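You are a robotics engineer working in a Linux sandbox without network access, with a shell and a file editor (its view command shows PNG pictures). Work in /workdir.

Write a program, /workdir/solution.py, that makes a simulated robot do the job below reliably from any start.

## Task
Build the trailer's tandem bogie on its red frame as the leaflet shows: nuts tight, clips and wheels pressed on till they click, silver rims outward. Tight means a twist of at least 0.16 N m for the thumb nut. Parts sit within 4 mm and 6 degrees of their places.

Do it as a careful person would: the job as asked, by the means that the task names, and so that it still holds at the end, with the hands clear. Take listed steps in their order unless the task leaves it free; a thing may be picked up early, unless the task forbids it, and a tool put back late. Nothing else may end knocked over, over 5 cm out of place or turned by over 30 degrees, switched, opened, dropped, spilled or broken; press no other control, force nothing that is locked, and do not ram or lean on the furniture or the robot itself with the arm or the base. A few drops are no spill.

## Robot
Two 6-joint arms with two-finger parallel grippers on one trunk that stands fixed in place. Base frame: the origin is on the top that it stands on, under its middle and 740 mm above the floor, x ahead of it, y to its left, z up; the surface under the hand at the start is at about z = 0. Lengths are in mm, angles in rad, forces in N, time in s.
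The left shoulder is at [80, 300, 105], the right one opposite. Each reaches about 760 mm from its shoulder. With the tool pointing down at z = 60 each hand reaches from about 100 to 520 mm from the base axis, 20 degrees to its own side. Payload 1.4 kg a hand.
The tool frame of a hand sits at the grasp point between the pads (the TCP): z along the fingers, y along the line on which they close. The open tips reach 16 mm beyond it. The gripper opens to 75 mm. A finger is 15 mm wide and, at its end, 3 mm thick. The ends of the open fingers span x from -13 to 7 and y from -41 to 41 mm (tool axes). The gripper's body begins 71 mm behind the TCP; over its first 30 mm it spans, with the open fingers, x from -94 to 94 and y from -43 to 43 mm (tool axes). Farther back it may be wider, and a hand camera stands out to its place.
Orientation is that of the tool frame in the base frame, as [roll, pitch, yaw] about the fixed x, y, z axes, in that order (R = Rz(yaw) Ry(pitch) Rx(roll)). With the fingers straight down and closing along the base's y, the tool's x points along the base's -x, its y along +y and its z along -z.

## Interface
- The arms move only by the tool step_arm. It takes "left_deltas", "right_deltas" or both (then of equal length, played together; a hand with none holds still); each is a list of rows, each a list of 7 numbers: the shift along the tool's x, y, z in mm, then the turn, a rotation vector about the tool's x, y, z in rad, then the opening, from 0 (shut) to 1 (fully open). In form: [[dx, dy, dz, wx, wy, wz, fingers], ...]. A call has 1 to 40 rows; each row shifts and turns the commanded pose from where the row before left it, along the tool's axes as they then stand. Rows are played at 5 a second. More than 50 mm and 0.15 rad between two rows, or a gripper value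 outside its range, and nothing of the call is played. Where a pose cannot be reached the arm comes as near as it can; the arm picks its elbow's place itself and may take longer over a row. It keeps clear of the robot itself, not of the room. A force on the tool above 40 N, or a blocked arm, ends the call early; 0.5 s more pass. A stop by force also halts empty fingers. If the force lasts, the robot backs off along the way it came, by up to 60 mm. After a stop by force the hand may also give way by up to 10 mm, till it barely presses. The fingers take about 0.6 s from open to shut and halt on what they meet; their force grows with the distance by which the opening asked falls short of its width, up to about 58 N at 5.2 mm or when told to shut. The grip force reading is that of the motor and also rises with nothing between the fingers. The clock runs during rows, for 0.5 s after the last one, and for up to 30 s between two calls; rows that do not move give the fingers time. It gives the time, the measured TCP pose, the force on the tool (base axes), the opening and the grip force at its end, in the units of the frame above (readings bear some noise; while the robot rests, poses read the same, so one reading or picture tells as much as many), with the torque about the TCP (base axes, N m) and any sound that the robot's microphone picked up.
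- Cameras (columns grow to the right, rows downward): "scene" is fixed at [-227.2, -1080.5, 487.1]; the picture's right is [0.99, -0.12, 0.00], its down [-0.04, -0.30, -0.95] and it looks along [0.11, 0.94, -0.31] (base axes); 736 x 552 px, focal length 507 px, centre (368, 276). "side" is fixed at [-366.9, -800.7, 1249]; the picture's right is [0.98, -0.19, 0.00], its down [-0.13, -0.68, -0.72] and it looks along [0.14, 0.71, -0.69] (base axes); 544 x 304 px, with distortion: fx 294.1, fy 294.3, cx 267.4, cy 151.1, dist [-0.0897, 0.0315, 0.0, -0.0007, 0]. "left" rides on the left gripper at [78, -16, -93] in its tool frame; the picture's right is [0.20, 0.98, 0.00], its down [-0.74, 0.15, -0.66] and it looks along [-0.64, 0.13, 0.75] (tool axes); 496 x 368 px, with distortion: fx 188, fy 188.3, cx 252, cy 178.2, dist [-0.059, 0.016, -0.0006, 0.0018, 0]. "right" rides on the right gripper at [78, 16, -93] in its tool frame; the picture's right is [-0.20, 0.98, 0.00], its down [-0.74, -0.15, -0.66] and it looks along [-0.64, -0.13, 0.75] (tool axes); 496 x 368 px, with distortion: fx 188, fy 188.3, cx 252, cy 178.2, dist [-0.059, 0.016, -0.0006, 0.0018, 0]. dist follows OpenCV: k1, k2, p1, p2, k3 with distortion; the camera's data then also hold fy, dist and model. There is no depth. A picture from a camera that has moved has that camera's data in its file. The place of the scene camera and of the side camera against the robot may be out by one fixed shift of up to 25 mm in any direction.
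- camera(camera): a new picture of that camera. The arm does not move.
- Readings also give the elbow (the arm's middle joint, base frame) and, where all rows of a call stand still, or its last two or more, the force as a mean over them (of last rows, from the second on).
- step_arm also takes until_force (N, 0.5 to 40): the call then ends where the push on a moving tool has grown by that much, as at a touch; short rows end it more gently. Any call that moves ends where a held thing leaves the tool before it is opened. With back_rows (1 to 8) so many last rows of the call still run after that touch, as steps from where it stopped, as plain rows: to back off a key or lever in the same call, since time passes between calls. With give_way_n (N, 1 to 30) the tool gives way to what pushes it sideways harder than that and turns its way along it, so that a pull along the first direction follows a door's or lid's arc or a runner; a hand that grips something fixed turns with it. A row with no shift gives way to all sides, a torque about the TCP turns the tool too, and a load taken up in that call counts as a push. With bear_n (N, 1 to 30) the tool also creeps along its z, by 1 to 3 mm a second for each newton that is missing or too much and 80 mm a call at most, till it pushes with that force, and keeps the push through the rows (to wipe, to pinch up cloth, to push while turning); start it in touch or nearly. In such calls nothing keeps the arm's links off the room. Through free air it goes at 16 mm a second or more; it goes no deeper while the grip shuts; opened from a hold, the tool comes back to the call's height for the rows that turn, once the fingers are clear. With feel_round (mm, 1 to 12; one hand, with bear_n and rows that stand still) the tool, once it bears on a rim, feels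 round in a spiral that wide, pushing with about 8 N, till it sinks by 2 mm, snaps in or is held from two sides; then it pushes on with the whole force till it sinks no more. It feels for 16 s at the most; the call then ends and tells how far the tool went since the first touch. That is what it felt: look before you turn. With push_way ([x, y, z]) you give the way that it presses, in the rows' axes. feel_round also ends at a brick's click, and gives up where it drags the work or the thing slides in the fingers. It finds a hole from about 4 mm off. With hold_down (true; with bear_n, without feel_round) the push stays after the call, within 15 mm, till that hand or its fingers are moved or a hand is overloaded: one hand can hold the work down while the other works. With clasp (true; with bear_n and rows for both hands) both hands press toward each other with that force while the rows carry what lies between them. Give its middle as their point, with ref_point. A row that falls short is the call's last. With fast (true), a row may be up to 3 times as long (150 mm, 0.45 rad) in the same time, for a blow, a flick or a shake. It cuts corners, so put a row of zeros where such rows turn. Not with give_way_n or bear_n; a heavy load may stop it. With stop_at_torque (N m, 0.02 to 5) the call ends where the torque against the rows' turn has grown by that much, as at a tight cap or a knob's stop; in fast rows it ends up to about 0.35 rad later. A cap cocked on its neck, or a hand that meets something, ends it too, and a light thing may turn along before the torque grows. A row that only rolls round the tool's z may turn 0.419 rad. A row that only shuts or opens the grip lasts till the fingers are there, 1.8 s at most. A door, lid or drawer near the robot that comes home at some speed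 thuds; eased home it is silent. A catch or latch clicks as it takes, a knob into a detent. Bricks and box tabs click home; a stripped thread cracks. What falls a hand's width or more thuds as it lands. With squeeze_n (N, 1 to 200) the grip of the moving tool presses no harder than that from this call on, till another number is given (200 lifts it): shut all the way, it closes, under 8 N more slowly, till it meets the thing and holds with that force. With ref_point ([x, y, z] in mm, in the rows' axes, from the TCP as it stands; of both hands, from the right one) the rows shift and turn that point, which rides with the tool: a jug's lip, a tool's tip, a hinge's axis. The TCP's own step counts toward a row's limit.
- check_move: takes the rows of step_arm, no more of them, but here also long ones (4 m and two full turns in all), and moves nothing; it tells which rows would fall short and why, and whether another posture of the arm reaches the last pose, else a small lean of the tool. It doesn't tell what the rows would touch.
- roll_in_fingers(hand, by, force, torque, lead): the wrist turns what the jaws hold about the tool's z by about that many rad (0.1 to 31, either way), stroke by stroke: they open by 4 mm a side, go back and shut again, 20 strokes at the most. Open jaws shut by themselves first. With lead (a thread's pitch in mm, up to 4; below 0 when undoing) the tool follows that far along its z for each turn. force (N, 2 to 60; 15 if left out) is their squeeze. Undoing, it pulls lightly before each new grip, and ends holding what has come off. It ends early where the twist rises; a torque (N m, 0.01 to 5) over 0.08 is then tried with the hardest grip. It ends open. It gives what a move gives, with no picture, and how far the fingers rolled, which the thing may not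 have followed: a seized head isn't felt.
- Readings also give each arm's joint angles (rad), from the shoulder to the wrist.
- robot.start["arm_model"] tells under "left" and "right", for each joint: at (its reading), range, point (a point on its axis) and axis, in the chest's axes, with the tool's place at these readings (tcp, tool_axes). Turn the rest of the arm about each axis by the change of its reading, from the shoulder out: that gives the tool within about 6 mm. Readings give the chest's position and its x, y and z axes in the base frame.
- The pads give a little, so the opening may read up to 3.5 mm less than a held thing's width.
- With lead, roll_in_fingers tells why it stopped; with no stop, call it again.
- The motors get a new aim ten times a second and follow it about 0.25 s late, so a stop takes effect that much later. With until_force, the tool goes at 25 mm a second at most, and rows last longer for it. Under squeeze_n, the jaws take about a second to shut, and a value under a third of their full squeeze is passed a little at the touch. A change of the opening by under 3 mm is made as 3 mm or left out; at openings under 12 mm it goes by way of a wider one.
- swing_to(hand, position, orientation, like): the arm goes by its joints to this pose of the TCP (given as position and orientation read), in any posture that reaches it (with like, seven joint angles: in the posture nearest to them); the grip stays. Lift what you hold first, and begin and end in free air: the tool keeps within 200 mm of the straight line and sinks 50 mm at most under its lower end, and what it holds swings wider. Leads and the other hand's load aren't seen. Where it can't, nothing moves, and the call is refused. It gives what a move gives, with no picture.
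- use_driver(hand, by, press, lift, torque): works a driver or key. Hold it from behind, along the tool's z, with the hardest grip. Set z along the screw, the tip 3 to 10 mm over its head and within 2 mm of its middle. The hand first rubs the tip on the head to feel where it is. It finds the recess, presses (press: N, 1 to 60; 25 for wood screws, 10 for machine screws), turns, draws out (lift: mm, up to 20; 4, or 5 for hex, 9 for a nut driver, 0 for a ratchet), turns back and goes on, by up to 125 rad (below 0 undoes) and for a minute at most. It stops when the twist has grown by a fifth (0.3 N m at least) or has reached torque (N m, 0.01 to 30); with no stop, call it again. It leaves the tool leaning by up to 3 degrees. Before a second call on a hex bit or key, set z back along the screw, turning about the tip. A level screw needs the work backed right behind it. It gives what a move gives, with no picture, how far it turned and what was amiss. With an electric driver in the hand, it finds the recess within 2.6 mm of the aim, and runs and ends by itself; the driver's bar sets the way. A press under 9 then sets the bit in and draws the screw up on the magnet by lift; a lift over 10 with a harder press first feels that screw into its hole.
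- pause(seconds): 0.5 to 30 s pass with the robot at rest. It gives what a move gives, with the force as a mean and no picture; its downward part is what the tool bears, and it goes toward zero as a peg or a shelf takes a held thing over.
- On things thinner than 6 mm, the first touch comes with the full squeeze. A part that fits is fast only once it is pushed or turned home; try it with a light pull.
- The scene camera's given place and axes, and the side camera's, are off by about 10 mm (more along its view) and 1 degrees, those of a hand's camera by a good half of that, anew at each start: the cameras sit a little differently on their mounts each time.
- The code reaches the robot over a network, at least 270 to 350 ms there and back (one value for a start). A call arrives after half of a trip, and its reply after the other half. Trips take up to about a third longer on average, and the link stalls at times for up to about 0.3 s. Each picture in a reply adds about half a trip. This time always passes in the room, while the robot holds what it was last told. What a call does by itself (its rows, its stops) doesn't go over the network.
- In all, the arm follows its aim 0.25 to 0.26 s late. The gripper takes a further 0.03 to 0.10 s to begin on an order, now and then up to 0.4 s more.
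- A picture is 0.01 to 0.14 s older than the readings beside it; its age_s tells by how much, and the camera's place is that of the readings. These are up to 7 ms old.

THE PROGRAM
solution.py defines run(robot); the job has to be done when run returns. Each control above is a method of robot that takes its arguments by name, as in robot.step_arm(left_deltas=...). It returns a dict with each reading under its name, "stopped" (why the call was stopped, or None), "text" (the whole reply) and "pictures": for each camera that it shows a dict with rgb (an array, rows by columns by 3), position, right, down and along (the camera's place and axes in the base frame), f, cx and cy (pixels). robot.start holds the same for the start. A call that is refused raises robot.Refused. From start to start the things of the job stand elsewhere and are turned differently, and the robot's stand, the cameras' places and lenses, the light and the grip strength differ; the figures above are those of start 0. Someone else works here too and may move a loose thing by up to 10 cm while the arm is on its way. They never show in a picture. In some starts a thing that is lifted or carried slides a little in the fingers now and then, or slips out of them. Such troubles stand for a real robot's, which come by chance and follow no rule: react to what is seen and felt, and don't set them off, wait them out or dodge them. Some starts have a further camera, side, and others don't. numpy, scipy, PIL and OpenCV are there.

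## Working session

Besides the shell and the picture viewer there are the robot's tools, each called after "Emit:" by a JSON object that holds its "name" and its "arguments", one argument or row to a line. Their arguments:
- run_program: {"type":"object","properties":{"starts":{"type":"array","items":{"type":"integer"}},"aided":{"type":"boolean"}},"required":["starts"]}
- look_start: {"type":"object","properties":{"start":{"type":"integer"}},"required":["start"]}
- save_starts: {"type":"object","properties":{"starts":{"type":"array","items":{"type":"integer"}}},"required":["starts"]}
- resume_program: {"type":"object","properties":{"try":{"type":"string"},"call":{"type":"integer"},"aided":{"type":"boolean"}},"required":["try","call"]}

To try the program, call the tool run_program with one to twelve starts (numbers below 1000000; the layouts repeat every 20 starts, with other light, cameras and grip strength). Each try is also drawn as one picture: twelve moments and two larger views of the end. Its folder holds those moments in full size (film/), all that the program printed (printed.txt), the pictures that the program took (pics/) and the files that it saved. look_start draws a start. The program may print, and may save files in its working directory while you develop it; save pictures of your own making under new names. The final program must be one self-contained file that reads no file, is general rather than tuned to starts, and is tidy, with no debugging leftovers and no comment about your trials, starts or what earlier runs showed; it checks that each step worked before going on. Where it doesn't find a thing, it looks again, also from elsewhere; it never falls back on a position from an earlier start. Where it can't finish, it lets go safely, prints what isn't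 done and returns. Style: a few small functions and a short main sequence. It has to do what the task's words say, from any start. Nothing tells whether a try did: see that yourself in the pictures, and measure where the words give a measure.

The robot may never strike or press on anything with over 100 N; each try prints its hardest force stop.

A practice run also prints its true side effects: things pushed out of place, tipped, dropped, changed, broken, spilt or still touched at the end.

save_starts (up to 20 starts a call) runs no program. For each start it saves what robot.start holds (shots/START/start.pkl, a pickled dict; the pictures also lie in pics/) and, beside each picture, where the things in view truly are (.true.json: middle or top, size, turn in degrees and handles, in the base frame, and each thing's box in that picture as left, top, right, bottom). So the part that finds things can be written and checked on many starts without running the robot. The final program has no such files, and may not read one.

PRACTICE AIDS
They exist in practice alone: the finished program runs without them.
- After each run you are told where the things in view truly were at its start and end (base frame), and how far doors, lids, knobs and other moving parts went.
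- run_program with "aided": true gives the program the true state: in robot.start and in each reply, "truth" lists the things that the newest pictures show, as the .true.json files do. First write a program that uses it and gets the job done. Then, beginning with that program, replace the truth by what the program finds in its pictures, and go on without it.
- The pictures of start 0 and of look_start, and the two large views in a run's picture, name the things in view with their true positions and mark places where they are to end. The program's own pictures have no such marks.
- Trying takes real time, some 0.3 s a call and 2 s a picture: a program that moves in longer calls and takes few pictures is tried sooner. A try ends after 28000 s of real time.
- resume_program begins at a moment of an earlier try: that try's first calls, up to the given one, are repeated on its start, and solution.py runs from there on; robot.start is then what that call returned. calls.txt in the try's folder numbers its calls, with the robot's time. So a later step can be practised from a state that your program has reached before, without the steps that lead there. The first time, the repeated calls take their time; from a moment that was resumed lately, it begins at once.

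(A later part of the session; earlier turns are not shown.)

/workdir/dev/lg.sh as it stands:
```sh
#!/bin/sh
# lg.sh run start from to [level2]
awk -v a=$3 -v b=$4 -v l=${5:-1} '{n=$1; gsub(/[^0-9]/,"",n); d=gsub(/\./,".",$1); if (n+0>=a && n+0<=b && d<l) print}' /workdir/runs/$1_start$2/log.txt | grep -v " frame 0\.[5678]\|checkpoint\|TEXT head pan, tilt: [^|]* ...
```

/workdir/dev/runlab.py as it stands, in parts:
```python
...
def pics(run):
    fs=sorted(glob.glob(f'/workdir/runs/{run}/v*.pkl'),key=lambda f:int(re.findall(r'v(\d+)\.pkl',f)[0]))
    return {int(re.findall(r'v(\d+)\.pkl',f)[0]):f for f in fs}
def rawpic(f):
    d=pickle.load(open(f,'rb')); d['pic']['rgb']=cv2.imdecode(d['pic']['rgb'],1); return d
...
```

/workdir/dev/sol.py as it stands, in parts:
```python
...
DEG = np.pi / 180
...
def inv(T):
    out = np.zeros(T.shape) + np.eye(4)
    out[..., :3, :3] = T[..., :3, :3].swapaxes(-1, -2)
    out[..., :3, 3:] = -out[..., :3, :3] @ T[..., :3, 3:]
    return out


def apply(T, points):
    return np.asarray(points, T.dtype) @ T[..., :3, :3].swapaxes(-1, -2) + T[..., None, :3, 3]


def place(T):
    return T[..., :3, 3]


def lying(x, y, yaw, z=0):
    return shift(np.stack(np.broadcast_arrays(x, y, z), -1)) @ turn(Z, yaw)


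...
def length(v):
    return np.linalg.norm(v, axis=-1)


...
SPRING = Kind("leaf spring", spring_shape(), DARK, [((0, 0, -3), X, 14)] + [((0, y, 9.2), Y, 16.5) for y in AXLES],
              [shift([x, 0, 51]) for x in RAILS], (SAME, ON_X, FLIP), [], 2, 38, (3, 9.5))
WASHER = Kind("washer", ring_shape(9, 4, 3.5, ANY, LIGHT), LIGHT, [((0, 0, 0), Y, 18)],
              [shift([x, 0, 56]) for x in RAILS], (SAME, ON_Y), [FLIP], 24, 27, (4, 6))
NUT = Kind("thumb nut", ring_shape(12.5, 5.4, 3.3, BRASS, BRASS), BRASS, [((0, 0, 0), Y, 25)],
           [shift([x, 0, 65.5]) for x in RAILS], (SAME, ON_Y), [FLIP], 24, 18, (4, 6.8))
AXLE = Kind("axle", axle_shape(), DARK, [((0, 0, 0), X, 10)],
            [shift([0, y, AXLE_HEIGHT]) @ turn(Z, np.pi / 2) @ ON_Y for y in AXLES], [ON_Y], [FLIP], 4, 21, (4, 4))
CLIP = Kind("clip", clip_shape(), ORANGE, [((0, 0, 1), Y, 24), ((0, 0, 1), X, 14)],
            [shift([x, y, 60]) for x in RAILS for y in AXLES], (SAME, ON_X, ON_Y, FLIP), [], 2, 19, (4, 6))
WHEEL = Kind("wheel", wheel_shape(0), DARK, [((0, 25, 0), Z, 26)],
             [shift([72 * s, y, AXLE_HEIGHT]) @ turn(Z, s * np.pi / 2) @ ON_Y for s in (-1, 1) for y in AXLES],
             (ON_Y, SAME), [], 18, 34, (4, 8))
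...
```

```bash
cd /workdir/dev; python runlab.py 034_start17 796:n:z 907:n:z 730:n:z 1013:n:z; cat debug.py; cat ../runs/034_start17/printed.txt | tail -5; grep -n "snap\|click" ../runs/034_start17/calls.txt | head
```

```text
import resource, os, pickle, time, json, traceback
np.set_printoptions(precision=1, suppress=True, linewidth=200)
LEVEL = 1
CALLS = [0]
LOGFILE = [None]
PICS = [0]
CONFIG = json.load(open("/workdir/dev/config.json"))


def log(*a, level=1):
    a = [np.round(x, 2).tolist() if isinstance(x, (list, float)) and x and not isinstance(x, list) else x for x in a]
    if LOGFILE[0] is not None:
        print(f"[{CALLS[0]}]" + "." * (level - 1), *a, file=LOGFILE[0], flush=True)
    elif level <= LEVEL:
        print(*a)


def show(T):
    return f"({T[0, 3]:.1f},{T[1, 3]:.1f},{T[2, 3]:.1f} yaw {np.degrees(np.arctan2(T[1, 0], T[0, 0])):.0f} z {T[:3, 2].round(2).tolist()})"


def keep_picture(arm, reply):
    pic = dict(reply["pictures"][arm.side]); pic["rgb"] = cv2.imencode(".png", np.ascontiguousarray(pic["rgb"]))[1]
    b = BENCH[0]
    state = None if b is None else (b.frame, [(p.kind.name, p.pose, p.seat) for p in b.parts if p is not arm.part])
    pickle.dump(dict(call=CALLS[0], side=arm.side, pic=pic, q=arm.q, opening=arm.opening, errors=arm.errors, mount=arm.mount, wood=arm.wood[-30:],
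                     held=(arm.part.kind.name, arm.held) if arm.part else None, state=state, truth=reply.get("truth")), open(f"v{CALLS[0]}.pkl", "wb"))


class Counting:
    def __init__(self, robot):
        self.robot, self.start, self.Refused = robot, robot.start, robot.Refused

    def __getattr__(self, name):
        def call(**kw):
            CALLS[0] += 1
            r = getattr(self.robot, name)(**kw)
            ex = [l for l in r["text"].split("\n") if l.strip() and not l.startswith(("left_", "right_", "t:", "chest", "head pan", "stops so far")) and "joints allow" not in l]
            if ex and name != "camera" or r.get("heard"): log("TEXT", " | ".join(ex)[:220])
            CLOCK[0] = r.get("t", CLOCK[0])
            return r
        return call


BENCH = [None]
CLOCK = [0]
TROUBLES = [0]


def troubled():
    TROUBLES[0] += 1
    if TROUBLES[0] > CONFIG.get("troubles", 1e9): raise KeyboardInterrupt


class Saver(pickle.Pickler):
    def persistent_id(self, o):
        if isinstance(o, Counting): return "robot"
        if isinstance(o, Kind): return "K" + o.name
        if isinstance(o, Shape): return "S" + next(k.name for k in KINDS if k.shape is o)
        if isinstance(o, type) and o in (Bench, Arm, Part, Grip): return "C" + o.__name__
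        if isinstance(o, Grip): return ("G", float(o.width), bool(o.mounts), float(o.slant))


def load_state(f, robot):
    class Loader(pickle.Unpickler):
        def persistent_load(self, i):
            if i == "robot": return robot
            if i[0] == "G": return Grip(*i[1:])
            if i[0] == "C": return globals()[i[1:]]
            k = next(k for k in KINDS if k.name == i[1:])
            return k if i[0] == "K" else k.shape
    return Loader(open(f, "rb")).load()


def checkpoint(bench, kind):
    BENCH[0] = bench
    log("checkpoint", kind.name, f"cpu {time.process_time():.0f} t {CLOCK[0]:.0f} at {time.strftime('%H:%M')} rss {resource.getrusage(0).ru_maxrss // 1024}")
    Saver(open(f"s{CALLS[0]}.pkl", "wb")).dump(bench)
    if CONFIG.get("until") == kind.name or CALLS[0] - CONFIG.get("call", 0) > CONFIG.get("calls", 1e9): raise KeyboardInterrupt


plain_run = run if "run" in globals() else None


def run(robot):
    global Bench
    LOGFILE[0] = open("log.txt", "w")
    robot = Counting(robot)
    try:
        if CONFIG.get("try"):
            CALLS[0] = CONFIG["call"]
            bench = load_state(f"/workdir/runs/{CONFIG['try']}/s{CONFIG['call']}.pkl", robot)
            Bench.__new__ = lambda cls, robot: bench
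            Bench.__init__ = lambda self, robot: None
        plain_run(robot)
    except KeyboardInterrupt:
        pass
    except Exception:
        log(traceback.format_exc()); print(traceback.format_exc()[-600:])
    print("cpu", round(time.process_time()), "calls", CALLS[0], "troubles", TROUBLES[0])
cpu 133 calls 1519 troubles 13
```

View /workdir/dev/v.png

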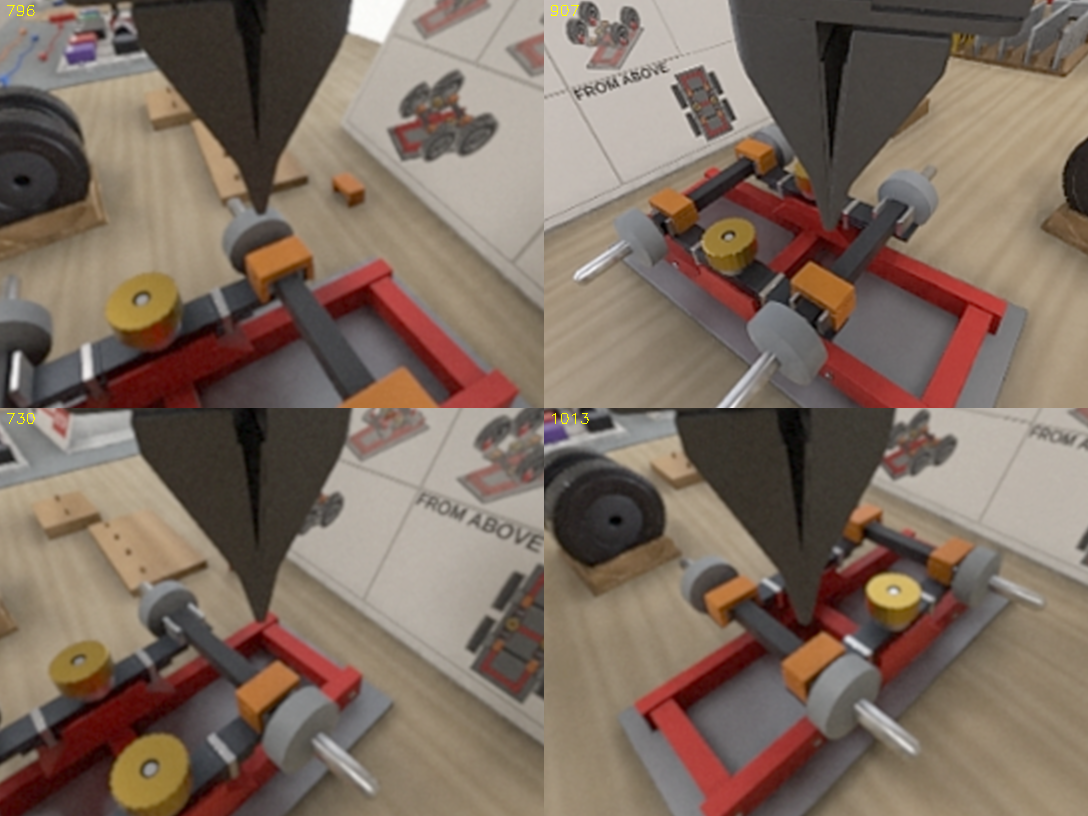

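```bash
cd /workdir/dev; W=200 ./lg.sh 034 17 0 640 1 | grep -v "^\[[0-9]*\] choose\|hover\|load\|route" | tail -70; python - <<'E'
from runlab import *
P=pics('034_start17')
for c in (730,796,907,950,1013):
    d=rawpic(P[min(P,key=lambda k:abs(k-c))])
    print(c)
    for t in d['truth']:
        if any(w in t['name'] for w in ('clip','nut','spring','axle','frame','washer')) and 'rest' not in t['name']: print('   ',{k:v for k,v in t.items() if k not in('box','handles')})
E
```

```text
[47] found thumb nut (520.2,172.2,15.0 yaw 170 z [0.0, -0.0, 1.0]) 0.65 0
[47] found washer (228.1,125.2,4.3 yaw 125 z [-0.0, -0.0, 1.0]) 0.71 0
[47] found washer (614.5,378.3,5.9 yaw -127 z [-0.0, 0.0, 1.0]) 0.6 0
[47] site 0.0 0.0 [0. 0. 0.]
[52] inspect leaf spring left (342.3,356.8,12.2 yaw 88 z [-0.0, 0.0, 1.0]) 0.73 [0.2 0.7 1.8]
[59] gripped -0.7 13.3 [-0.5 0. -0.5]
[79] led in leaf spring 1 0 7.1 [-1.2 0.2 1.6] [-0.3, 0.1, 5.1] (387.1,-11.0,64.2 yaw -178 z [0.34, 0.01, -0.94])
[83] SEATED leaf spring 1 0.57 [-0.6 -0.2 1.2] [0.2 0.1 0.2]
[87] inspect leaf spring left (407.6,424.3,11.4 yaw -119 z [-0.0, 0.0, 1.0]) 0.83 [-1.2 0.9 0.4]
[96] gripped 0.7 13.3 [-0.5 0. 1.1]
[115] led in leaf spring 0 0 6.9 [-0.1 -0.2 2.1] [0.7, -1.7, 2.9] (384.3,-79.4,64.1 yaw -178 z [0.51, 0.01, -0.86])
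[119] SEATED leaf spring 0 0.49 [-0.8 -0.2 1.4] [-0.1 0.1 -0.3]
[125] inspect washer right (232.2,118.1,0.8 yaw 30 z [-0.0, -0.0, 1.0]) 0.01 [4.1 -7.1 -3.4]
[125] TROUBLE the washer isn't where it was
[132] inspect washer left (610.9,376.8,7.0 yaw 168 z [0.0, 0.0, 1.0]) 0.53 [-3.6 -1.5 1.1]
[139] TROUBLE the washer has moved
[146] inspect washer left (616.9,379.8,7.5 yaw 169 z [0.0, 0.0, 1.0]) 0.77 [6. 3. 0.5]
[159] gripped 3.7 15.6 [2.5 0. 3. ]
[173] led in washer 1 0 0.4 [-0.2 -0.1 0.4] [2.3, -1.4, 0.5] (385.7,-7.7,71.0 yaw 107 z [0.14, -0.5, -0.86])
[177] SEATED washer 1 0.77 [0.2 -0.2 -0.2] [-1.8 -0.2 0. ]
[185] searched washer [('(167.6,194.9,3.5 yaw -19 z [0.0, 0.0, 1.0])', np.float64(0.77))]
[190] inspect washer left (167.9,195.3,2.4 yaw 65 z [0.0, 0.0, 1.0]) 0.81 [0.3 0.4 -1. ]
[198] gripped 0.1 16.7 [-0.3 0. 0.1]
[198] drop inf 12.6 (280.0,60.0,4.3 yaw 0 z [0.0, 0.0, 1.0]) 0.0
[221] inspect washer right (280.6,59.5,5.7 yaw -135 z [0.0, 0.0, 1.0]) 0.76 [0.7 -0.7 1.4]
[228] gripped 0.1 16.3 [0.7 0. 0.1]
[248] led in washer 0 0 1.0 [-0.2 0.1 0.1] [0.8, -1.1, 0.7] (386.7,-78.4,71.3 yaw -43 z [0.06, -0.06, -1.0])
[252] SEATED washer 0 0.6 [0.8 -0.3 0.5] [0.9 0.5 -0. ]
[258] inspect thumb nut left (519.8,173.8,16.8 yaw -145 z [0.0, 0.0, 1.0]) 0.79 [-0.4 1.7 1.7]
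[269] gripped 1.3 22.0 [-0.3 0. 1.5]
[288] led in thumb nut 1 0 4.4 [0.1 -0.6 4.4] [0.9, 0.0, 5.8] (386.2,-9.0,80.5 yaw 107 z [0.09, -0.31, -0.95])
[290] stroke right 28 8.0 (387.7,-12.4,77.5 yaw -30 z [-0.15, 0.09, -0.98])
[308] stroke False False 151 22.8 22.8 [0.04, -0.25, 0.06] [2.3, 1.1, 0.6] [-1.1 0.9 -0.1]
[316] stroke False False 151 23.9 23.9 [0.04, -0.2, 0.05] [1.1, 1.9, 1.9] [-1.1 1.7 -0.9]
[324] stroke False False 151 23.9 23.6 [0.04, -0.06, 0.05] [-2.5, -2.8, -1.0] [-1.1 -0.1 -1.5]
[332] stroke False False 150 23.2 22.8 [0.04, -0.06, 0.05] [0.8, 0.7, 0.3] [-0.9 0. -1.4]
[354] stroke False False 151 23.9 23.9 [0.11, -0.17, 0.04] [-2.5, -2.2, -2.4] [-1.5 1.8 -0.1]
[361] stroke False False 150 23.9 23.6 [0.14, -0.17, 0.02] [-2.1, -2.0, 0.2] [-0.7 -0.3 -1.2]
[369] stroke False False 151 23.2 22.4 [0.08, -0.2, 0.06] [0.2, 0.5, 2.6] [0.1 0.6 -1.5]
[377] stroke False False 150 23.9 23.9 [0.11, -0.2, 0.07] [0.5, -0.1, 0.8] [0.9 -0.2 -0.7]
[395] stroke False False 151 23.9 23.6 [0.17, -0.2, 0.08] [1.0, 1.1, 0.2] [-1.6 1.8 -0.5]
[402] stroke False False 151 23.2 22.8 [0.09, -0.14, 0.1] [2.8, 3.7, 2.3] [-0.7 2. -0.5]
[409] TEXT stopped in row 14 (right hand): the torque grew by the amount asked
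[409] stroke False True 92 23.9 22.4 [-0.04, -0.01, -0.12] [0.4, 0.5, 0.4] [1.8 2.8 0.2]
[417] TEXT stopped in row 4 (right hand): the torque grew by the amount asked
[417] stroke True True 5 22.0 22.0 [-0.14, 0.16, -0.05] [0.6, 0.6, 1.1] [0.3 -0.3 0.5]
[421] SEATED thumb nut 1 0.53 [-0.8 0.4 -0.4] [0.1 0.4 0. ]
[428] inspect thumb nut left (413.2,134.5,5.7 yaw -134 z [0.0, 0.0, 1.0]) 0.86 [-0.7 1. 0.7]
[440] gripped 0.5 23.2 [0.2 0. 0.9]
[462] led in thumb nut 0 0 5.6 [-0.7 -0.4 5.6] [-3.2, 2.5, 1.8] (388.7,-73.3,79.3 yaw 92 z [0.02, -0.53, -0.85])
[464] stroke right 28 8.8 (389.7,-80.5,77.5 yaw -37 z [-0.14, 0.11, -0.98])
[485] stroke False False 150 22.8 22.8 [-0.02, -0.07, 0.09] [-3.2, -1.6, -2.8] [0.7 -0.2 -0.5]
[492] stroke False False 150 23.9 23.9 [0.04, -0.12, 0.06] [2.4, 2.3, 3.0] [-0.7 0.3 -0.5]
[498] stroke False False 150 23.9 23.9 [0.09, -0.16, 0.05] [-2.2, -1.5, 0.0] [0. -1.1 -0.9]
[506] stroke False False 151 22.8 22.8 [0.1, -0.25, 0.05] [-2.8, -1.4, -0.3] [0.4 -0.1 -0.9]
[526] stroke False False 150 23.9 23.9 [0.09, -0.2, 0.1] [1.9, 3.0, 2.4] [-0.2 0.4 -0.8]
[534] stroke False False 151 23.6 23.6 [0.07, -0.17, 0.01] [0.4, 0.9, -1.1] [-0.5 -0.3 -0.9]
[542] stroke False False 150 23.2 22.8 [-0.02, -0.1, 0.05] [-0.3, -0.9, -0.7] [-0.1 -1.1 -1.3]
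[549] stroke False False 150 23.9 23.9 [0.03, -0.16, 0.08] [-3.6, -1.5, -0.6] [-1.3 0.3 -1.1]
[566] stroke False False 150 23.6 22.4 [0.15, -0.2, 0.04] [2.7, 2.6, 0.8] [0.5 -0.8 -0.3]
[574] stroke False False 150 23.6 23.6 [0.05, -0.17, 0.04] [-3.0, -0.9, -2.0] [-0.5 0.5 -0.4]
[581] TEXT stopped in row 15 (right hand): the torque grew by the amount asked
[581] stroke False True 89 23.9 22.4 [-0.07, -0.03, -0.16] [0.3, 0.7, 0.5] [2.6 0.4 -0. ]
[589] TEXT stopped in row 3 (right hand): the torque grew by the amount asked
[589] stroke True True 2 22.4 22.4 [0.0, -0.04, -0.18] [0.4, 0.6, 0.3] [-0.1 -0.3 -0.5]
[593] SEATED thumb nut 0 0.63 [-0.1 -0.1 0.7] [0.1 0.2 -0. ]
[598] inspect axle right (363.9,-154.1,18.1 yaw -85 z [-1.0, -0.09, -0.0]) 0.73 [-1.1 -0.5 2.2]
[607] gripped 0.3 9.1 [0.1 0. 0.3]
[625] led in axle 1 0 9.3 [-0.8 -1.1 9.3] [2.1, 1.1, 7.8] (335.4,-46.8,69.8 yaw -88 z [-0.0, -0.0, -1.0])
[640] led in axle 1 2.2 0.2 [0.2 0. 0.2] [2.5, 2.9, 2.6] (335.4,-46.8,69.8 yaw -88 z [-0.0, -0.0, -1.0])
730
    {'name': 'bogie frame', 'centre': [388.0, -24.0, 35.0], 'size': [110.0, 250.0, 70.0], 'yaw': 96.0, 'tilt': 0, 'foot_top_z': [0.0, 70.0]}
    {'name': 'leaf spring', 'centre': [385.0, 10.0, 51.0], 'size': [14.0, 128.0, 22.0], 'yaw': -84.0, 'tilt': 0, 'foot_top_z': [40.0, 62.0]}
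    {'name': 'clamp washer', 'centre': [385.0, 10.0, 56.0], 'size': [18.0, 18.0, 8.0], 'yaw': 131.0, 'tilt': 0, 'foot_top_z': [52.0, 60.0]}
    {'name': 'leaf spring', 'centre': [391.0, -58.0, 51.0], 'size': [14.0, 128.0, 22.0], 'yaw': -85.0, 'tilt': 0, 'foot_top_z': [40.0, 62.0]}
    {'name': 'clamp washer', 'centre': [391.0, -58.0, 56.0], 'size': [18.0, 18.0, 8.0], 'yaw': 15.0, 'tilt': 0, 'foot_top_z': [52.0, 60.0]}
    {'name': 'axle', 'centre': [440.0, -20.0, 57.0], 'size': [120.0, 32.0, 32.0], 'yaw': 96.0, 'tilt': 0, 'foot_top_z': [41.0, 73.0]}
    {'name': 'axle', 'centre': [336.0, -28.0, 57.0], 'size': [120.0, 32.0, 32.0], 'yaw': -84.0, 'tilt': 0, 'foot_top_z': [41.0, 73.0]}
    {'name': 'thumb nut', 'centre': [391.0, -58.0, 65.0], 'size': [25.0, 25.0, 11.0], 'yaw': 122.0, 'tilt': 0, 'foot_top_z': [60.0, 71.0]}
    {'name': 'thumb nut', 'centre': [384.0, 10.0, 65.0], 'size': [25.0, 25.0, 11.0], 'yaw': -143.0, 'tilt': 0, 'foot_top_z': [60.0, 71.0]}
    {'name': 'axle clip', 'centre': [526.0, 108.0, 7.0], 'size': [14.0, 24.0, 15.0], 'yaw': 2.0, 'tilt': 0, 'foot_top_z': [0.0, 15.0]}
    {'name': 'axle clip', 'centre': [443.0, -53.0, 60.0], 'size': [14.0, 24.0, 15.0], 'yaw': -84.0, 'tilt': 0, 'foot_top_z': [53.0, 68.0]}
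    {'name': 'axle clip', 'centre': [582.0, 341.0, 7.0], 'size': [14.0, 24.0, 15.0], 'yaw': -15.0, 'tilt': 0, 'foot_top_z': [0.0, 15.0]}
796
    {'name': 'bogie frame', 'centre': [388.0, -24.0, 35.0], 'size': [110.0, 250.0, 70.0], 'yaw': 96.0, 'tilt': 0, 'foot_top_z': [0.0, 70.0]}
    {'name': 'leaf spring', 'centre': [385.0, 10.0, 51.0], 'size': [14.0, 128.0, 22.0], 'yaw': -84.0, 'tilt': 0, 'foot_top_z': [40.0, 62.0]}
    {'name': 'clamp washer', 'centre': [385.0, 10.0, 56.0], 'size': [18.0, 18.0, 8.0], 'yaw': 131.0, 'tilt': 0, 'foot_top_z': [52.0, 60.0]}
    {'name': 'leaf spring', 'centre': [391.0, -58.0, 51.0], 'size': [14.0, 128.0, 22.0], 'yaw': -85.0, 'tilt': 0, 'foot_top_z': [40.0, 62.0]}
    {'name': 'clamp washer', 'centre': [391.0, -58.0, 56.0], 'size': [18.0, 18.0, 8.0], 'yaw': 15.0, 'tilt': 0, 'foot_top_z': [52.0, 60.0]}
    {'name': 'axle', 'centre': [440.0, -19.0, 57.0], 'size': [120.0, 32.0, 32.0], 'yaw': 95.0, 'tilt': 0, 'foot_top_z': [41.0, 73.0]}
    {'name': 'axle', 'centre': [336.0, -28.0, 57.0], 'size': [120.0, 32.0, 32.0], 'yaw': -84.0, 'tilt': 0, 'foot_top_z': [41.0, 73.0]}
    {'name': 'thumb nut', 'centre': [391.0, -58.0, 65.0], 'size': [25.0, 25.0, 11.0], 'yaw': 122.0, 'tilt': 0, 'foot_top_z': [60.0, 71.0]}
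    {'name': 'thumb nut', 'centre': [384.0, 10.0, 65.0], 'size': [25.0, 25.0, 11.0], 'yaw': -143.0, 'tilt': 0, 'foot_top_z': [60.0, 71.0]}
    {'name': 'axle clip', 'centre': [526.0, 108.0, 7.0], 'size': [14.0, 24.0, 15.0], 'yaw': 2.0, 'tilt': 0, 'foot_top_z': [0.0, 15.0]}
    {'name': 'axle clip', 'centre': [443.0, -53.0, 60.0], 'size': [14.0, 24.0, 15.0], 'yaw': -84.0, 'tilt': 0, 'foot_top_z': [53.0, 68.0]}
    {'name': 'axle clip', 'centre': [437.0, 11.0, 60.0], 'size': [14.0, 24.0, 15.0], 'yaw': -84.0, 'tilt': 0, 'foot_top_z': [53.0, 67.0]}
907
    {'name': 'bogie frame', 'centre': [388.0, -24.0, 35.0], 'size': [110.0, 250.0, 70.0], 'yaw': 96.0, 'tilt': 0, 'foot_top_z': [0.0, 70.0]}
    {'name': 'leaf spring', 'centre': [385.0, 10.0, 51.0], 'size': [14.0, 128.0, 22.0], 'yaw': -84.0, 'tilt': 0, 'foot_top_z': [40.0, 62.0]}
    {'name': 'clamp washer', 'centre': [385.0, 10.0, 56.0], 'size': [18.0, 18.0, 8.0], 'yaw': 131.0, 'tilt': 0, 'foot_top_z': [52.0, 60.0]}
    {'name': 'leaf spring', 'centre': [391.0, -58.0, 51.0], 'size': [14.0, 128.0, 22.0], 'yaw': -85.0, 'tilt': 0, 'foot_top_z': [40.0, 62.0]}
    {'name': 'axle', 'centre': [439.0, -18.0, 57.0], 'size': [120.0, 32.0, 32.0], 'yaw': 96.0, 'tilt': 0, 'foot_top_z': [41.0, 73.0]}
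    {'name': 'axle', 'centre': [336.0, -28.0, 57.0], 'size': [120.0, 32.0, 32.0], 'yaw': -84.0, 'tilt': 0, 'foot_top_z': [41.0, 73.0]}
    {'name': 'thumb nut', 'centre': [391.0, -58.0, 65.0], 'size': [25.0, 25.0, 11.0], 'yaw': 122.0, 'tilt': 0, 'foot_top_z': [60.0, 71.0]}
    {'name': 'thumb nut', 'centre': [384.0, 10.0, 65.0], 'size': [25.0, 25.0, 11.0], 'yaw': -143.0, 'tilt': 0, 'foot_top_z': [60.0, 71.0]}
    {'name': 'axle clip', 'centre': [526.0, 108.0, 7.0], 'size': [14.0, 24.0, 15.0], 'yaw': 2.0, 'tilt': 0, 'foot_top_z': [0.0, 15.0]}
    {'name': 'axle clip', 'centre': [443.0, -53.0, 60.0], 'size': [14.0, 24.0, 15.0], 'yaw': -84.0, 'tilt': 0, 'foot_top_z': [53.0, 68.0]}
    {'name': 'axle clip', 'centre': [333.0, 0.0, 60.0], 'size': [14.0, 24.0, 15.0], 'yaw': 94.0, 'tilt': 0, 'foot_top_z': [53.0, 67.0]}
    {'name': 'axle clip', 'centre': [437.0, 12.0, 60.0], 'size': [14.0, 24.0, 15.0], 'yaw': -84.0, 'tilt': 0, 'foot_top_z': [53.0, 67.0]}
950
    {'name': 'bogie frame', 'centre': [387.0, -24.0, 35.0], 'size': [110.0, 250.0, 70.0], 'yaw': 96.0, 'tilt': 0, 'foot_top_z': [0.0, 70.0]}
    {'name': 'leaf spring', 'centre': [385.0, 10.0, 51.0], 'size': [14.0, 128.0, 22.0], 'yaw': -84.0, 'tilt': 0, 'foot_top_z': [40.0, 62.0]}
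    {'name': 'clamp washer', 'centre': [385.0, 10.0, 56.0], 'size': [18.0, 18.0, 8.0], 'yaw': 131.0, 'tilt': 0, 'foot_top_z': [52.0, 60.0]}
    {'name': 'leaf spring', 'centre': [391.0, -58.0, 51.0], 'size': [14.0, 128.0, 22.0], 'yaw': -85.0, 'tilt': 0, 'foot_top_z': [40.0, 62.0]}
    {'name': 'axle', 'centre': [439.0, -18.0, 57.0], 'size': [120.0, 32.0, 32.0], 'yaw': 96.0, 'tilt': 0, 'foot_top_z': [41.0, 73.0]}
    {'name': 'axle', 'centre': [336.0, -28.0, 57.0], 'size': [120.0, 32.0, 32.0], 'yaw': -84.0, 'tilt': 0, 'foot_top_z': [41.0, 73.0]}
    {'name': 'thumb nut', 'centre': [391.0, -58.0, 65.0], 'size': [25.0, 25.0, 11.0], 'yaw': 122.0, 'tilt': 0, 'foot_top_z': [60.0, 71.0]}
    {'name': 'thumb nut', 'centre': [384.0, 10.0, 65.0], 'size': [25.0, 25.0, 11.0], 'yaw': -143.0, 'tilt': 0, 'foot_top_z': [60.0, 71.0]}
    {'name': 'axle clip', 'centre': [526.0, 108.0, 7.0], 'size': [14.0, 24.0, 15.0], 'yaw': 2.0, 'tilt': 0, 'foot_top_z': [0.0, 15.0]}
    {'name': 'axle clip', 'centre': [443.0, -53.0, 60.0], 'size': [14.0, 24.0, 15.0], 'yaw': -84.0, 'tilt': 0, 'foot_top_z': [53.0, 68.0]}
    {'name': 'axle clip', 'centre': [333.0, -1.0, 60.0], 'size': [14.0, 24.0, 15.0], 'yaw': 94.0, 'tilt': 0, 'foot_top_z': [53.0, 67.0]}
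    {'name': 'axle clip', 'centre': [437.0, 12.0, 60.0], 'size': [14.0, 24.0, 15.0], 'yaw': -84.0, 'tilt': 0, 'foot_top_z': [53.0, 67.0]}
1013
    {'name': 'bogie frame', 'centre': [387.0, -24.0, 35.0], 'size': [110.0, 250.0, 70.0], 'yaw': 96.0, 'tilt': 0, 'foot_top_z': [0.0, 70.0]}
    {'name': 'leaf spring', 'centre': [385.0, 9.0, 51.0], 'size': [14.0, 128.0, 22.0], 'yaw': -84.0, 'tilt': 0, 'foot_top_z': [40.0, 62.0]}
    {'name': 'clamp washer', 'centre': [385.0, 9.0, 56.0], 'size': [18.0, 18.0, 8.0], 'yaw': 131.0, 'tilt': 0, 'foot_top_z': [52.0, 60.0]}
    {'name': 'leaf spring', 'centre': [391.0, -58.0, 51.0], 'size': [14.0, 128.0, 22.0], 'yaw': -85.0, 'tilt': 0, 'foot_top_z': [40.0, 62.0]}
    {'name': 'clamp washer', 'centre': [391.0, -58.0, 56.0], 'size': [18.0, 18.0, 8.0], 'yaw': 15.0, 'tilt': 0, 'foot_top_z': [52.0, 60.0]}
    {'name': 'axle', 'centre': [439.0, -18.0, 57.0], 'size': [120.0, 32.0, 32.0], 'yaw': 96.0, 'tilt': 0, 'foot_top_z': [41.0, 73.0]}
    {'name': 'axle', 'centre': [336.0, -28.0, 57.0], 'size': [120.0, 32.0, 32.0], 'yaw': -85.0, 'tilt': 0, 'foot_top_z': [41.0, 73.0]}
    {'name': 'thumb nut', 'centre': [391.0, -58.0, 65.0], 'size': [25.0, 25.0, 11.0], 'yaw': 122.0, 'tilt': 0, 'foot_top_z': [60.0, 71.0]}
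    {'name': 'thumb nut', 'centre': [384.0, 9.0, 65.0], 'size': [25.0, 25.0, 11.0], 'yaw': -143.0, 'tilt': 0, 'foot_top_z': [60.0, 71.0]}
    {'name': 'axle clip', 'centre': [339.0, -63.0, 60.0], 'size': [14.0, 24.0, 15.0], 'yaw': -84.0, 'tilt': 0, 'foot_top_z': [53.0, 68.0]}
    {'name': 'axle clip', 'centre': [443.0, -53.0, 60.0], 'size': [14.0, 24.0, 15.0], 'yaw': -84.0, 'tilt': 0, 'foot_top_z': [53.0, 68.0]}
    {'name': 'axle clip', 'centre': [333.0, -1.0, 60.0], 'size': [14.0, 24.0, 15.0], 'yaw': 94.0, 'tilt': 0, 'foot_top_z': [53.0, 67.0]}
```

```bash
cd /workdir/dev; for s in 0 8 11 12 15 17; do echo "== $s"; grep -h "stroke False True\|stroke True\|SEATED thumb\|pressed\|led in clip\|stroke left\|stroke right" ../runs/034_start$s/log.txt | grep -v "^\[[0-9]*\]\." | sed 's/  */ /g' | cut -c1-140; done; grep -n "torque" ../runs/034_start17/calls.txt | sed -n 1,3p | cut -c1-300
```

```text
== 0
[284] stroke right 28 8.7 (292.1,4.3,77.4 yaw -22 z [-0.16, 0.07, -0.98])
[403] stroke False True 92 24.2 22.7 [0.03, -0.13, -0.19] [-1.0, 0.0, -1.0] [-0.5 -0. 0.3]
[411] stroke True True 4 22.4 22.2 [-0.03, -0.09, -0.05] [0.2, -0.1, -0.1] [-0.2 0.2 -0.2]
[415] SEATED thumb nut 0 0.43 [-0.2 -0. -0.3] [-0.5 0. 0. ]
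[453] stroke left 28 9.7 (296.6,73.8,76.9 yaw -120 z [0.0, 0.0, -1.0])
[561] stroke False True 92 22.7 22.7 [0.02, 0.1, -0.15] [0.4, -0.5, 0.0] [-0.3 -0.4 -0.2]
[569] stroke True True 6 22.4 22.2 [-0.11, -0.05, -0.04] [-1.9, 0.8, 0.2] [ 0.4 -0.2 -0.4]
[573] SEATED thumb nut 1 0.72 [-0.3 -0.1 0.1] [0.7 0.1 0.1]
[676] led in clip 2 0 1.1 [-0.4 0.9 1.1] [-2.7, 3.2, -0.8] (347.9,67.7,70.9 yaw 86 z [-0.01, -0.03, -1.0])
[693] pressed [-0.5 0.3 1.2] snap
[721] led in clip 3 0 -1.3 [ 0.3 -1.1 -1.3] [0.8, -1.7, 2.1] (243.5,76.4,74.4 yaw 85 z [0.01, 0.14, -0.99])
[741] pressed [-0. 0.5 1.3] snap
[773] led in clip 1 0 1.3 [-0.3 -0.5 1.3] [-2.3, 3.0, -1.2] (239.7,13.5,72.4 yaw 86 z [-0.03, -0.36, -0.93])
[789] pressed [-0.4 0.7 1.4] snap
[829] led in clip 0 0 0.9 [0.2 0.2 0.9] [-0.9, 0.8, 2.3] (343.5,9.4,70.6 yaw 86 z [-0.05, -0.66, -0.75])
[850] pressed [-0.9 0.4 0.6] snap
== 8
[239] stroke right 20 6.6 (415.7,-29.6,77.1 yaw -67 z [-0.13, 0.32, -0.94])
[383] stroke False True 72 23.9 23.9 [0.05, -0.07, -0.05] [-0.2, 0.0, -0.7] [ 1. -0.3 -0.1]
[389] stroke True True 16 23.2 22.0 [-0.1, 0.14, -0.07] [-2.4, -1.4, 0.3] [0.2 0.3 0.2]
[393] SEATED thumb nut 1 0.78 [ 0.1 0. -0.4] [ 0.3 0.4 -0. ]
[430] stroke right 17 5.0 (482.8,-36.6,76.4 yaw -82 z [-0.07, 0.5, -0.87])
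[614] stroke False True 122 22.6 22.9 [-0.13, 0.1, -0.12] [4.4, 4.9, 2.5] [-0.2 0.9 -0.2]
[620] stroke True True 4 23.6 23.6 [0.01, -0.06, -0.11] [-5.3, -2.3, -2.5] [-0.2 0.4 0.2]
[624] SEATED thumb nut 0 0.74 [-0.2 0.3 -0.4] [ 0.2 -0.6 0. ]
[738] led in clip 2 0 0.1 [0.5 0.3 0.1] [1.7, -1.3, 2.7] (413.7,26.3,73.1 yaw 176 z [0.35, -0.02, -0.94])
[753] pressed [ 0.7 -0.1 1.6] snap
[785] led in clip 3 0 0.7 [-0.1 -0.1 0.7] [2.9, 0.8, 3.9] (412.1,-78.9,73.5 yaw 176 z [0.16, -0.01, -0.99])
[805] pressed [0.1 0.5 1.6] snap
[840] led in clip 1 0 0.6 [-1.4 1. 0.6] [-3.3, -0.7, 2.1] (477.1,-83.9,72.9 yaw 176 z [0.3, -0.02, -0.95])
[862] pressed [-2.2 -0.6 0.2] snap
[899] led in clip 0 0 0.5 [0.2 0.1 0.5] [-1.3, 1.5, 4.4] (479.0,22.8,72.2 yaw 177 z [0.55, -0.03, -0.84])
[920] pressed [ 1. -0.3 1.4] snap
== 11
[404] stroke right 21 6.6 (407.4,-18.1,77.8 yaw -60 z [-0.17, 0.3, -0.94])
[539] stroke False True 109 22.9 22.9 [-0.06, 0.0, -0.14] [1.1, 1.6, -0.1] [-0.1 -0.1 -0.5]
[545] stroke True True 26 23.8 22.0 [-0.01, 0.19, -0.08] [-0.3, -0.7, 0.1] [0.6 1.3 0.2]
[549] SEATED thumb nut 0 0.76 [ 0.5 -0.3 -0.4] [ 1.5 -0.3 -0. ]
[607] stroke right 17 5.0 (474.2,-18.0,77.9 yaw -82 z [-0.07, 0.5, -0.87])
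[790] stroke right 11 4.8 (471.5,-14.4,78.6 yaw -105 z [0.09, 0.33, -0.94])
[803] stroke left 14 4.5 (467.7,-12.9,77.9 yaw -165 z [0.48, 0.13, -0.87])
[825] stroke False True 9 23.8 23.8 [-0.17, -0.02, -0.09] [-3.6, 3.5, -2.0] [-0.4 -0.7 -0.1]
[831] stroke True True 6 22.7 22.7 [-0.1, -0.07, 0.06] [-0.5, -0.2, 1.7] [-0.3 0.2 -0.1]
[835] SEATED thumb nut 1 0.71 [ 0.7 -0.1 -0.7] [ 0.4 -0.8 0. ]
[1028] led in clip 3 0 2.0 [-0.5 0.2 2. ] [-1.4, 0.1, 6.7] (469.9,40.4,72.2 yaw -178 z [0.55, 0.01, -0.84])
[1046] pressed [0.2 0. 2.2] 
[1068] pressed [-4.3 1. 1.8] snap
[1099] led in clip 1 0 1.6 [-1. 0.5 1.6] [0.4, -0.9, 10.0] (403.2,38.2,72.6 yaw -178 z [0.36, 0.01, -0.93])
[1118] pressed [0.1 0.2 3.8] snap
[1187] led in clip 2 0 10.5 [ 0.1 0.1 10.5] [-3.4, -2.6, -1.3] (471.6,-65.7,74.3 yaw -178 z [0.3, 0.01, -0.96])
[1203] led in clip 2 2.2 20.7 [-0.9 0.1 20.7] [-2.0, -1.5, -0.5] (471.6,-65.7,74.3 yaw -178 z [0.3, 0.01, -0.96])
[1216] led in clip 2 -2.2 14.1 [-1.2 -0.5 14.1] [-3.1, -2.3, -1.7] (471.6,-65.7,74.3 yaw -178 z [0.3, 0.01, -0.96])
[1235] led in clip 2 0 24.4 [ 0.2 1.3 24.4] [-0.6, -0.8, -0.3] (471.4,-66.2,74.6 yaw -178 z [0.29, 0.0, -0.96])
[1248] led in clip 2 4.4 21.2 [-0.4 -2.1 21.2] [-4.8, -2.6, -1.2] (471.4,-66.2,74.6 yaw -178 z [0.29, 0.0, -0.96])
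[1259] led in clip 2 -4.4 15.9 [-0.2 -1. 15.9] [-3.0, -2.5, -2.4] (471.4,-66.2,74.6 yaw -178 z [0.29, 0.0, -0.96])
[1271] led in clip 2 2j 25.5 [ 0.8 0.2 25.5] [-7.4, -3.8, -3.6] (471.4,-66.2,74.6 yaw -178 z [0.29, 0.0, -0.96])
[1283] led in clip 2 (-0-2j) 20.7 [-0.1 -0.1 20.7] [-6.8, -4.2, -2.3] (471.4,-66.2,74.6 yaw -178 z [0.29, 0.0, -0.96])
[1305] led in clip 2 0 18.7 [ 0.1 -1.3 18.7] [-7.0, -4.8, -2.9] (471.6,-66.1,74.3 yaw -178 z [0.28, 0.01, -0.96])
[1314] led in clip 2 (3+2j) 9.3 [-0. -0.6 9.3] [1.0, -1.1, 4.9] (471.6,-66.1,74.3 yaw -178 z [0.28, 0.01, -0.96])
[1327] led in clip 2 (3-2j) 17.0 [ 0.5 -0.8 17. ] [0.2, -0.3, 0.5] (471.6,-66.1,74.3 yaw -178 z [0.28, 0.01, -0.96])
[1350] led in clip 2 (-3+2j) 3.4 [-0.6 0.9 3.4] [-5.3, -2.4, -1.7] (471.6,-66.1,74.3 yaw -178 z [0.28, 0.01, -0.96])
[1386] pressed [1.2 0.6 0.9] 
[1410] pressed [-0.8 0.6 0.5] 
== 12
[276] stroke right 28 8.6 (374.2,-100.1,77.5 yaw -45 z [-0.12, 0.12, -0.98])
[390] stroke False True 82 23.9 22.6 [-0.06, 0.01, -0.07] [0.2, 0.4, 0.0] [-1.1 1.7 -0.3]
[396] stroke True True 6 23.0 22.9 [0.05, -0.12, -0.02] [0.2, 0.4, 1.2] [ 0.7 -0.3 -0. ]
[400] SEATED thumb nut 0 0.8 [-0.5 0.2 0.5] [-0. -0.1 0. ]
[440] stroke right 25 7.1 (371.2,-31.9,77.5 yaw -45 z [-0.12, 0.12, -0.98])
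[550] stroke False True 147 23.9 22.5 [-0.17, 0.06, -0.09] [-1.9, -0.2, -0.5] [ 1.7 -0.5 -0.6]
[568] stroke True True 18 23.4 22.0 [-0.03, 0.09, -0.09] [-0.3, 0.3, 0.1] [-1. 1.5 -0.1]
[572] SEATED thumb nut 1 0.69 [-0.1 0.3 -0.1] [ 0.2 0.4 -0. ]
[677] led in clip 3 0 0.3 [ 0.5 -0.4 0.3] [2.5, -2.9, 1.8] (318.0,-30.1,73.5 yaw 92 z [0.01, -0.2, -0.98])
[698] pressed [ 0.1 -0.1 3.6] snap
[760] led in clip 0 0 0.9 [ 0.1 -0.4 0.9] [2.0, -0.2, 3.6] (425.4,-99.2,72.9 yaw -88 z [-0.01, 0.31, -0.95])
[778] pressed [ 0.9 -0.3 2.5] snap
[823] led in clip 1 0 1.8 [ 0.6 -0.1 1.8] [2.2, -0.1, 6.0] (320.8,-100.0,72.2 yaw -88 z [-0.0, 0.06, -1.0])
[844] pressed [ 0.1 -0.2 2.1] snap
[908] led in clip 2 0 2.1 [-0.3 0.4 -1.8] [3.6, 2.4, 0.3] (422.3,-33.1,76.8 yaw -88 z [-0.01, 0.38, -0.92])
[930] pressed [0.4 0.7 2.8] 
[951] pressed [-0.5 -0.6 1. ] snap
== 15
[344] stroke right 28 8.2 (350.2,-31.8,77.5 yaw -30 z [-0.15, 0.09, -0.98])
[463] stroke False True 71 22.8 22.8 [0.01, 0.07, -0.09] [-0.3, 0.3, -0.2] [-1.5 -0.1 -0.5]
[469] stroke True True 12 23.6 23.6 [-0.09, 0.05, 0.0] [-1.0, 1.6, 0.1] [ 0.6 -0.7 0.1]
[473] SEATED thumb nut 1 0.7 [ 0. 0.2 -0.5] [-0.2 0.4 -0. ]
[509] stroke right 28 8.7 (351.6,-99.5,77.5 yaw -45 z [-0.0, 0.0, -1.0])
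[612] stroke False True 104 24.0 22.4 [-0.05, 0.0, -0.13] [-0.4, 1.2, 0.2] [ 0.2 2.2 -0. ]
[619] stroke True True 16 23.5 21.9 [-0.06, 0.15, -0.07] [0.7, 0.8, -0.4] [-0.6 0.7 0.1]
[623] SEATED thumb nut 0 0.73 [-0.4 0. 0. ] [-0.6 1.2 -0. ]
== 17
[290] stroke right 28 8.0 (387.7,-12.4,77.5 yaw -30 z [-0.15, 0.09, -0.98])
[409] stroke False True 92 23.9 22.4 [-0.04, -0.01, -0.12] [0.4, 0.5, 0.4] [1.8 2.8 0.2]
[417] stroke True True 5 22.0 22.0 [-0.14, 0.16, -0.05] [0.6, 0.6, 1.1] [ 0.3 -0.3 0.5]
[421] SEATED thumb nut 1 0.53 [-0.8 0.4 -0.4] [0.1 0.4 0. ]
[464] stroke right 28 8.8 (389.7,-80.5,77.5 yaw -37 z [-0.14, 0.11, -0.98])
[581] stroke False True 89 23.9 22.4 [-0.07, -0.03, -0.16] [0.3, 0.7, 0.5] [ 2.6 0.4 -0. ]
[589] stroke True True 2 22.4 22.4 [0.0, -0.04, -0.18] [0.4, 0.6, 0.3] [-0.1 -0.3 -0.5]
[593] SEATED thumb nut 0 0.63 [-0.1 -0.1 0.7] [ 0.1 0.2 -0. ]
[708] led in clip 0 0 0.9 [-0.9 -0.6 -0.1] [-1.0, -0.5, 0.1] (442.3,-79.3,74.4 yaw -88 z [-0.0, 0.1, -0.99])
[728] pressed [0.4 0.5 2.5] snap
[770] led in clip 2 0 4.1 [ 0.4 -0.3 0.2] [0.2, -0.1, -0.5] (439.9,-8.7,75.9 yaw 92 z [0.02, -0.42, -0.91])
[792] pressed [-2.8 -2. -1.1] 
[814] pressed [-1.5 -0.2 -1.1] 
[835] pressed [-0.3 0.4 -0.6] 
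[881] led in clip 3 0 1.7 [-0.7 -0.6 0.7] [2.8, -1.3, 4.2] (334.8,-12.4,72.0 yaw 92 z [0.0, -0.32, -0.95])
[904] pressed [-0.7 -1.2 1.8] 
[923] pressed [-1.2 -2.8 1.8] 
[947] pressed [ 0.1 -2.5 1.9] 
[989] led in clip 1 0 2.0 [-0.9 0.5 2. ] [-4.4, 5.7, -1.2] (337.6,-78.9,77.1 yaw 92 z [0.01, -0.29, -0.96])
[1011] pressed [-2.2 -1.3 0.8] snap
```

```bash
cd /workdir/dev; cat > seatoff.py <<'E'
from runlab import *
# true offsets of parts from their seats, at each picture
NAMES={'clip':CLIP,'spring':SPRING,'nut':NUT,'washer':WASHER,'axle':AXLE,'wheel':WHEEL}
def offs(run,a,b,word):
    P=pics(run); F=None; last=None
    for c in P:
        if c>b: break
        d=pickle.load(open(P[c],'rb')); tr=d['truth'] or []
        for t in tr:
            if t['name']=='bogie frame': F=lying(t['centre'][0],t['centre'][1],t['yaw']*DEG)
        if c<a or F is None: continue
        out=[]
        for t in tr:
            if t['name'].endswith(word):
                p=apply(inv(F),[t['centre']])[0]; S=place(NAMES[word].seats); k=length(S-p).argmin()
                if length(S[k]-p)<45: out.append(f"{k}:{(p-S[k]).round(1).tolist()} t{t['tilt']}")
        out=sorted(out)
        if out!=last: print(c,d['side'],'held' if d['held'] else '',*out)
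        last=out
if __name__=='__main__': offs(sys.argv[1],int(sys.argv[2]),int(sys.argv[3]),sys.argv[4])
E
python seatoff.py 034_start17 690 1020 clip; echo; python seatoff.py 034_start11 1000 1420 clip; echo;  python seatoff.py 034_start12 660 960 clip
```

```text
698 right held 0:[-0.6, 0.7, 19.0] t0
713 right  0:[-1.6, 0.8, 2.0] t0
730 right  0:[-0.6, 0.7, 0.0] t0
756 left held 0:[-0.6, 0.7, 0.0] t0 2:[0.7, -0.5, 16.0] t0
759 left held 0:[-0.6, 0.7, 0.0] t0 2:[-4.2, 1.0, 19.0] t4
777 right  0:[-0.6, 0.7, 0.0] t0 2:[-4.3, 0.0, 0.0] t0
818 right  0:[-0.6, 0.7, 0.0] t0 2:[-3.3, -0.1, 0.0] t0
862 left held 0:[-0.6, 0.7, 0.0] t0 3:[2.6, -0.9, 20.0] t1
868 left held 0:[-0.6, 0.7, 0.0] t0 3:[-3.6, -2.3, 17.0] t1
886 left  0:[-0.6, 0.7, 0.0] t0 2:[-3.3, -0.1, 0.0] t0 3:[-4.4, -0.2, 0.0] t0
950 left  0:[-0.7, -0.3, 0.0] t0 2:[-3.4, -1.1, 0.0] t0 3:[-5.5, -1.1, 0.0] t0
952 left  0:[-0.7, -0.3, 0.0] t0 3:[-5.5, -1.1, 0.0] t0
954 left  0:[-0.7, -0.3, 0.0] t0 2:[-3.4, -1.1, 0.0] t0
977 left held 0:[-0.7, -0.3, 0.0] t0 1:[-0.8, -0.5, 21.0] t0 3:[-5.5, -1.1, 0.0] t0
996 right  0:[-0.7, -0.3, 0.0] t0 1:[0.2, -0.6, 2.0] t0 3:[-5.5, -1.1, 0.0] t0
1013 right  0:[-0.7, -0.3, 0.0] t0 1:[0.2, -0.6, 0.0] t0 3:[-5.5, -1.1, 0.0] t0

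1000 left 
1011 left held 0:[2.2, -0.0, 19.0] t1
1018 left held 0:[-1.8, -0.8, 18.0] t3
1033 left  0:[-1.8, -0.8, 0.0] t0
1050 left  0:[-0.8, -0.8, 0.0] t0
1070 left  0:[1.2, -1.0, 0.0] t0
1122 left  2:[1.3, -0.5, 0.0] t0
1124 left  0:[1.2, -1.0, 0.0] t0
1129 left  0:[1.2, -1.0, 0.0] t0 2:[1.3, -0.5, 0.0] t0
1139 left held
1154 right  0:[1.2, -1.0, 0.0] t0
1158 right  0:[1.2, -1.0, 0.0] t0 2:[1.3, -0.5, 0.0] t0
1174 right held 0:[1.2, -1.0, 0.0] t0 1:[1.6, -2.6, 22.0] t1
1226 right held 0:[1.2, -1.0, 0.0] t0 1:[-1.5, -3.5, 21.0] t1
1292 right held 0:[1.2, -1.0, 0.0] t0 1:[-0.4, -1.5, 21.0] t2 2:[1.3, -0.5, 0.0] t0
1355 right  0:[1.2, -1.0, 0.0] t0 1:[3.7, -0.7, 0.0] t0
1390 right  0:[1.2, -1.0, 0.0] t0 1:[4.7, -0.8, 0.0] t0

664 left held 0:[-0.0, 0.4, 19.0] t0
682 left  0:[-0.0, 0.4, 2.0] t0
700 left  0:[-1.0, 0.4, 0.0] t0
702 left 
715 left held 0:[-1.0, 0.4, 0.0] t0
747 right held 0:[-1.0, 0.4, 0.0] t0 3:[1.0, 0.6, 18.0] t1
765 right  0:[-1.0, 0.4, 0.0] t0 3:[0.0, 0.6, 2.0] t0
780 right  0:[-1.0, 0.4, 0.0] t0 3:[0.0, 0.6, 0.0] t0
808 right held 0:[-1.0, 0.4, 0.0] t0 2:[1.0, 0.4, 20.0] t0 3:[0.0, 0.6, 0.0] t0
828 right  0:[-1.0, 0.4, 0.0] t0 2:[-0.0, 1.4, 2.0] t0 3:[0.0, 0.6, 0.0] t0
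846 right  0:[-1.0, 0.4, 0.0] t0 2:[-0.0, 1.4, 0.0] t0 3:[0.0, 0.6, 0.0] t0
850 left  0:[-1.0, 0.4, 0.0] t0 3:[0.0, 0.6, 0.0] t0
853 left  0:[-1.0, 0.4, 0.0] t0 2:[-0.0, 1.4, 0.0] t0 3:[0.0, 0.6, 0.0] t0
881 right  0:[-1.0, 0.4, 0.0] t0 2:[-0.0, 1.4, 0.0] t0
883 right 
885 right  0:[-1.0, 0.4, 0.0] t0 2:[-0.0, 1.4, 0.0] t0 3:[0.0, 0.6, 0.0] t0
898 right held 0:[-1.0, 0.4, 0.0] t0 1:[1.0, 1.6, 20.0] t0 3:[0.0, 0.6, 0.0] t0
913 right  0:[-1.0, 0.4, 0.0] t0 1:[0.0, -0.4, 2.0] t0 3:[0.0, 0.6, 0.0] t0
934 right  0:[-1.0, 0.4, 0.0] t0 1:[1.0, -0.4, 2.0] t0 3:[0.0, 0.6, 0.0] t0
953 right  0:[-1.0, 0.4, 0.0] t0 1:[1.0, -0.4, 0.0] t0 3:[0.0, 0.6, 0.0] t0
956 right  1:[1.0, -0.4, 0.0] t0 2:[-0.0, 1.4, 0.0] t0 3:[0.0, 0.6, 0.0] t0
959 right  1:[1.0, -0.4, 0.0] t0
```

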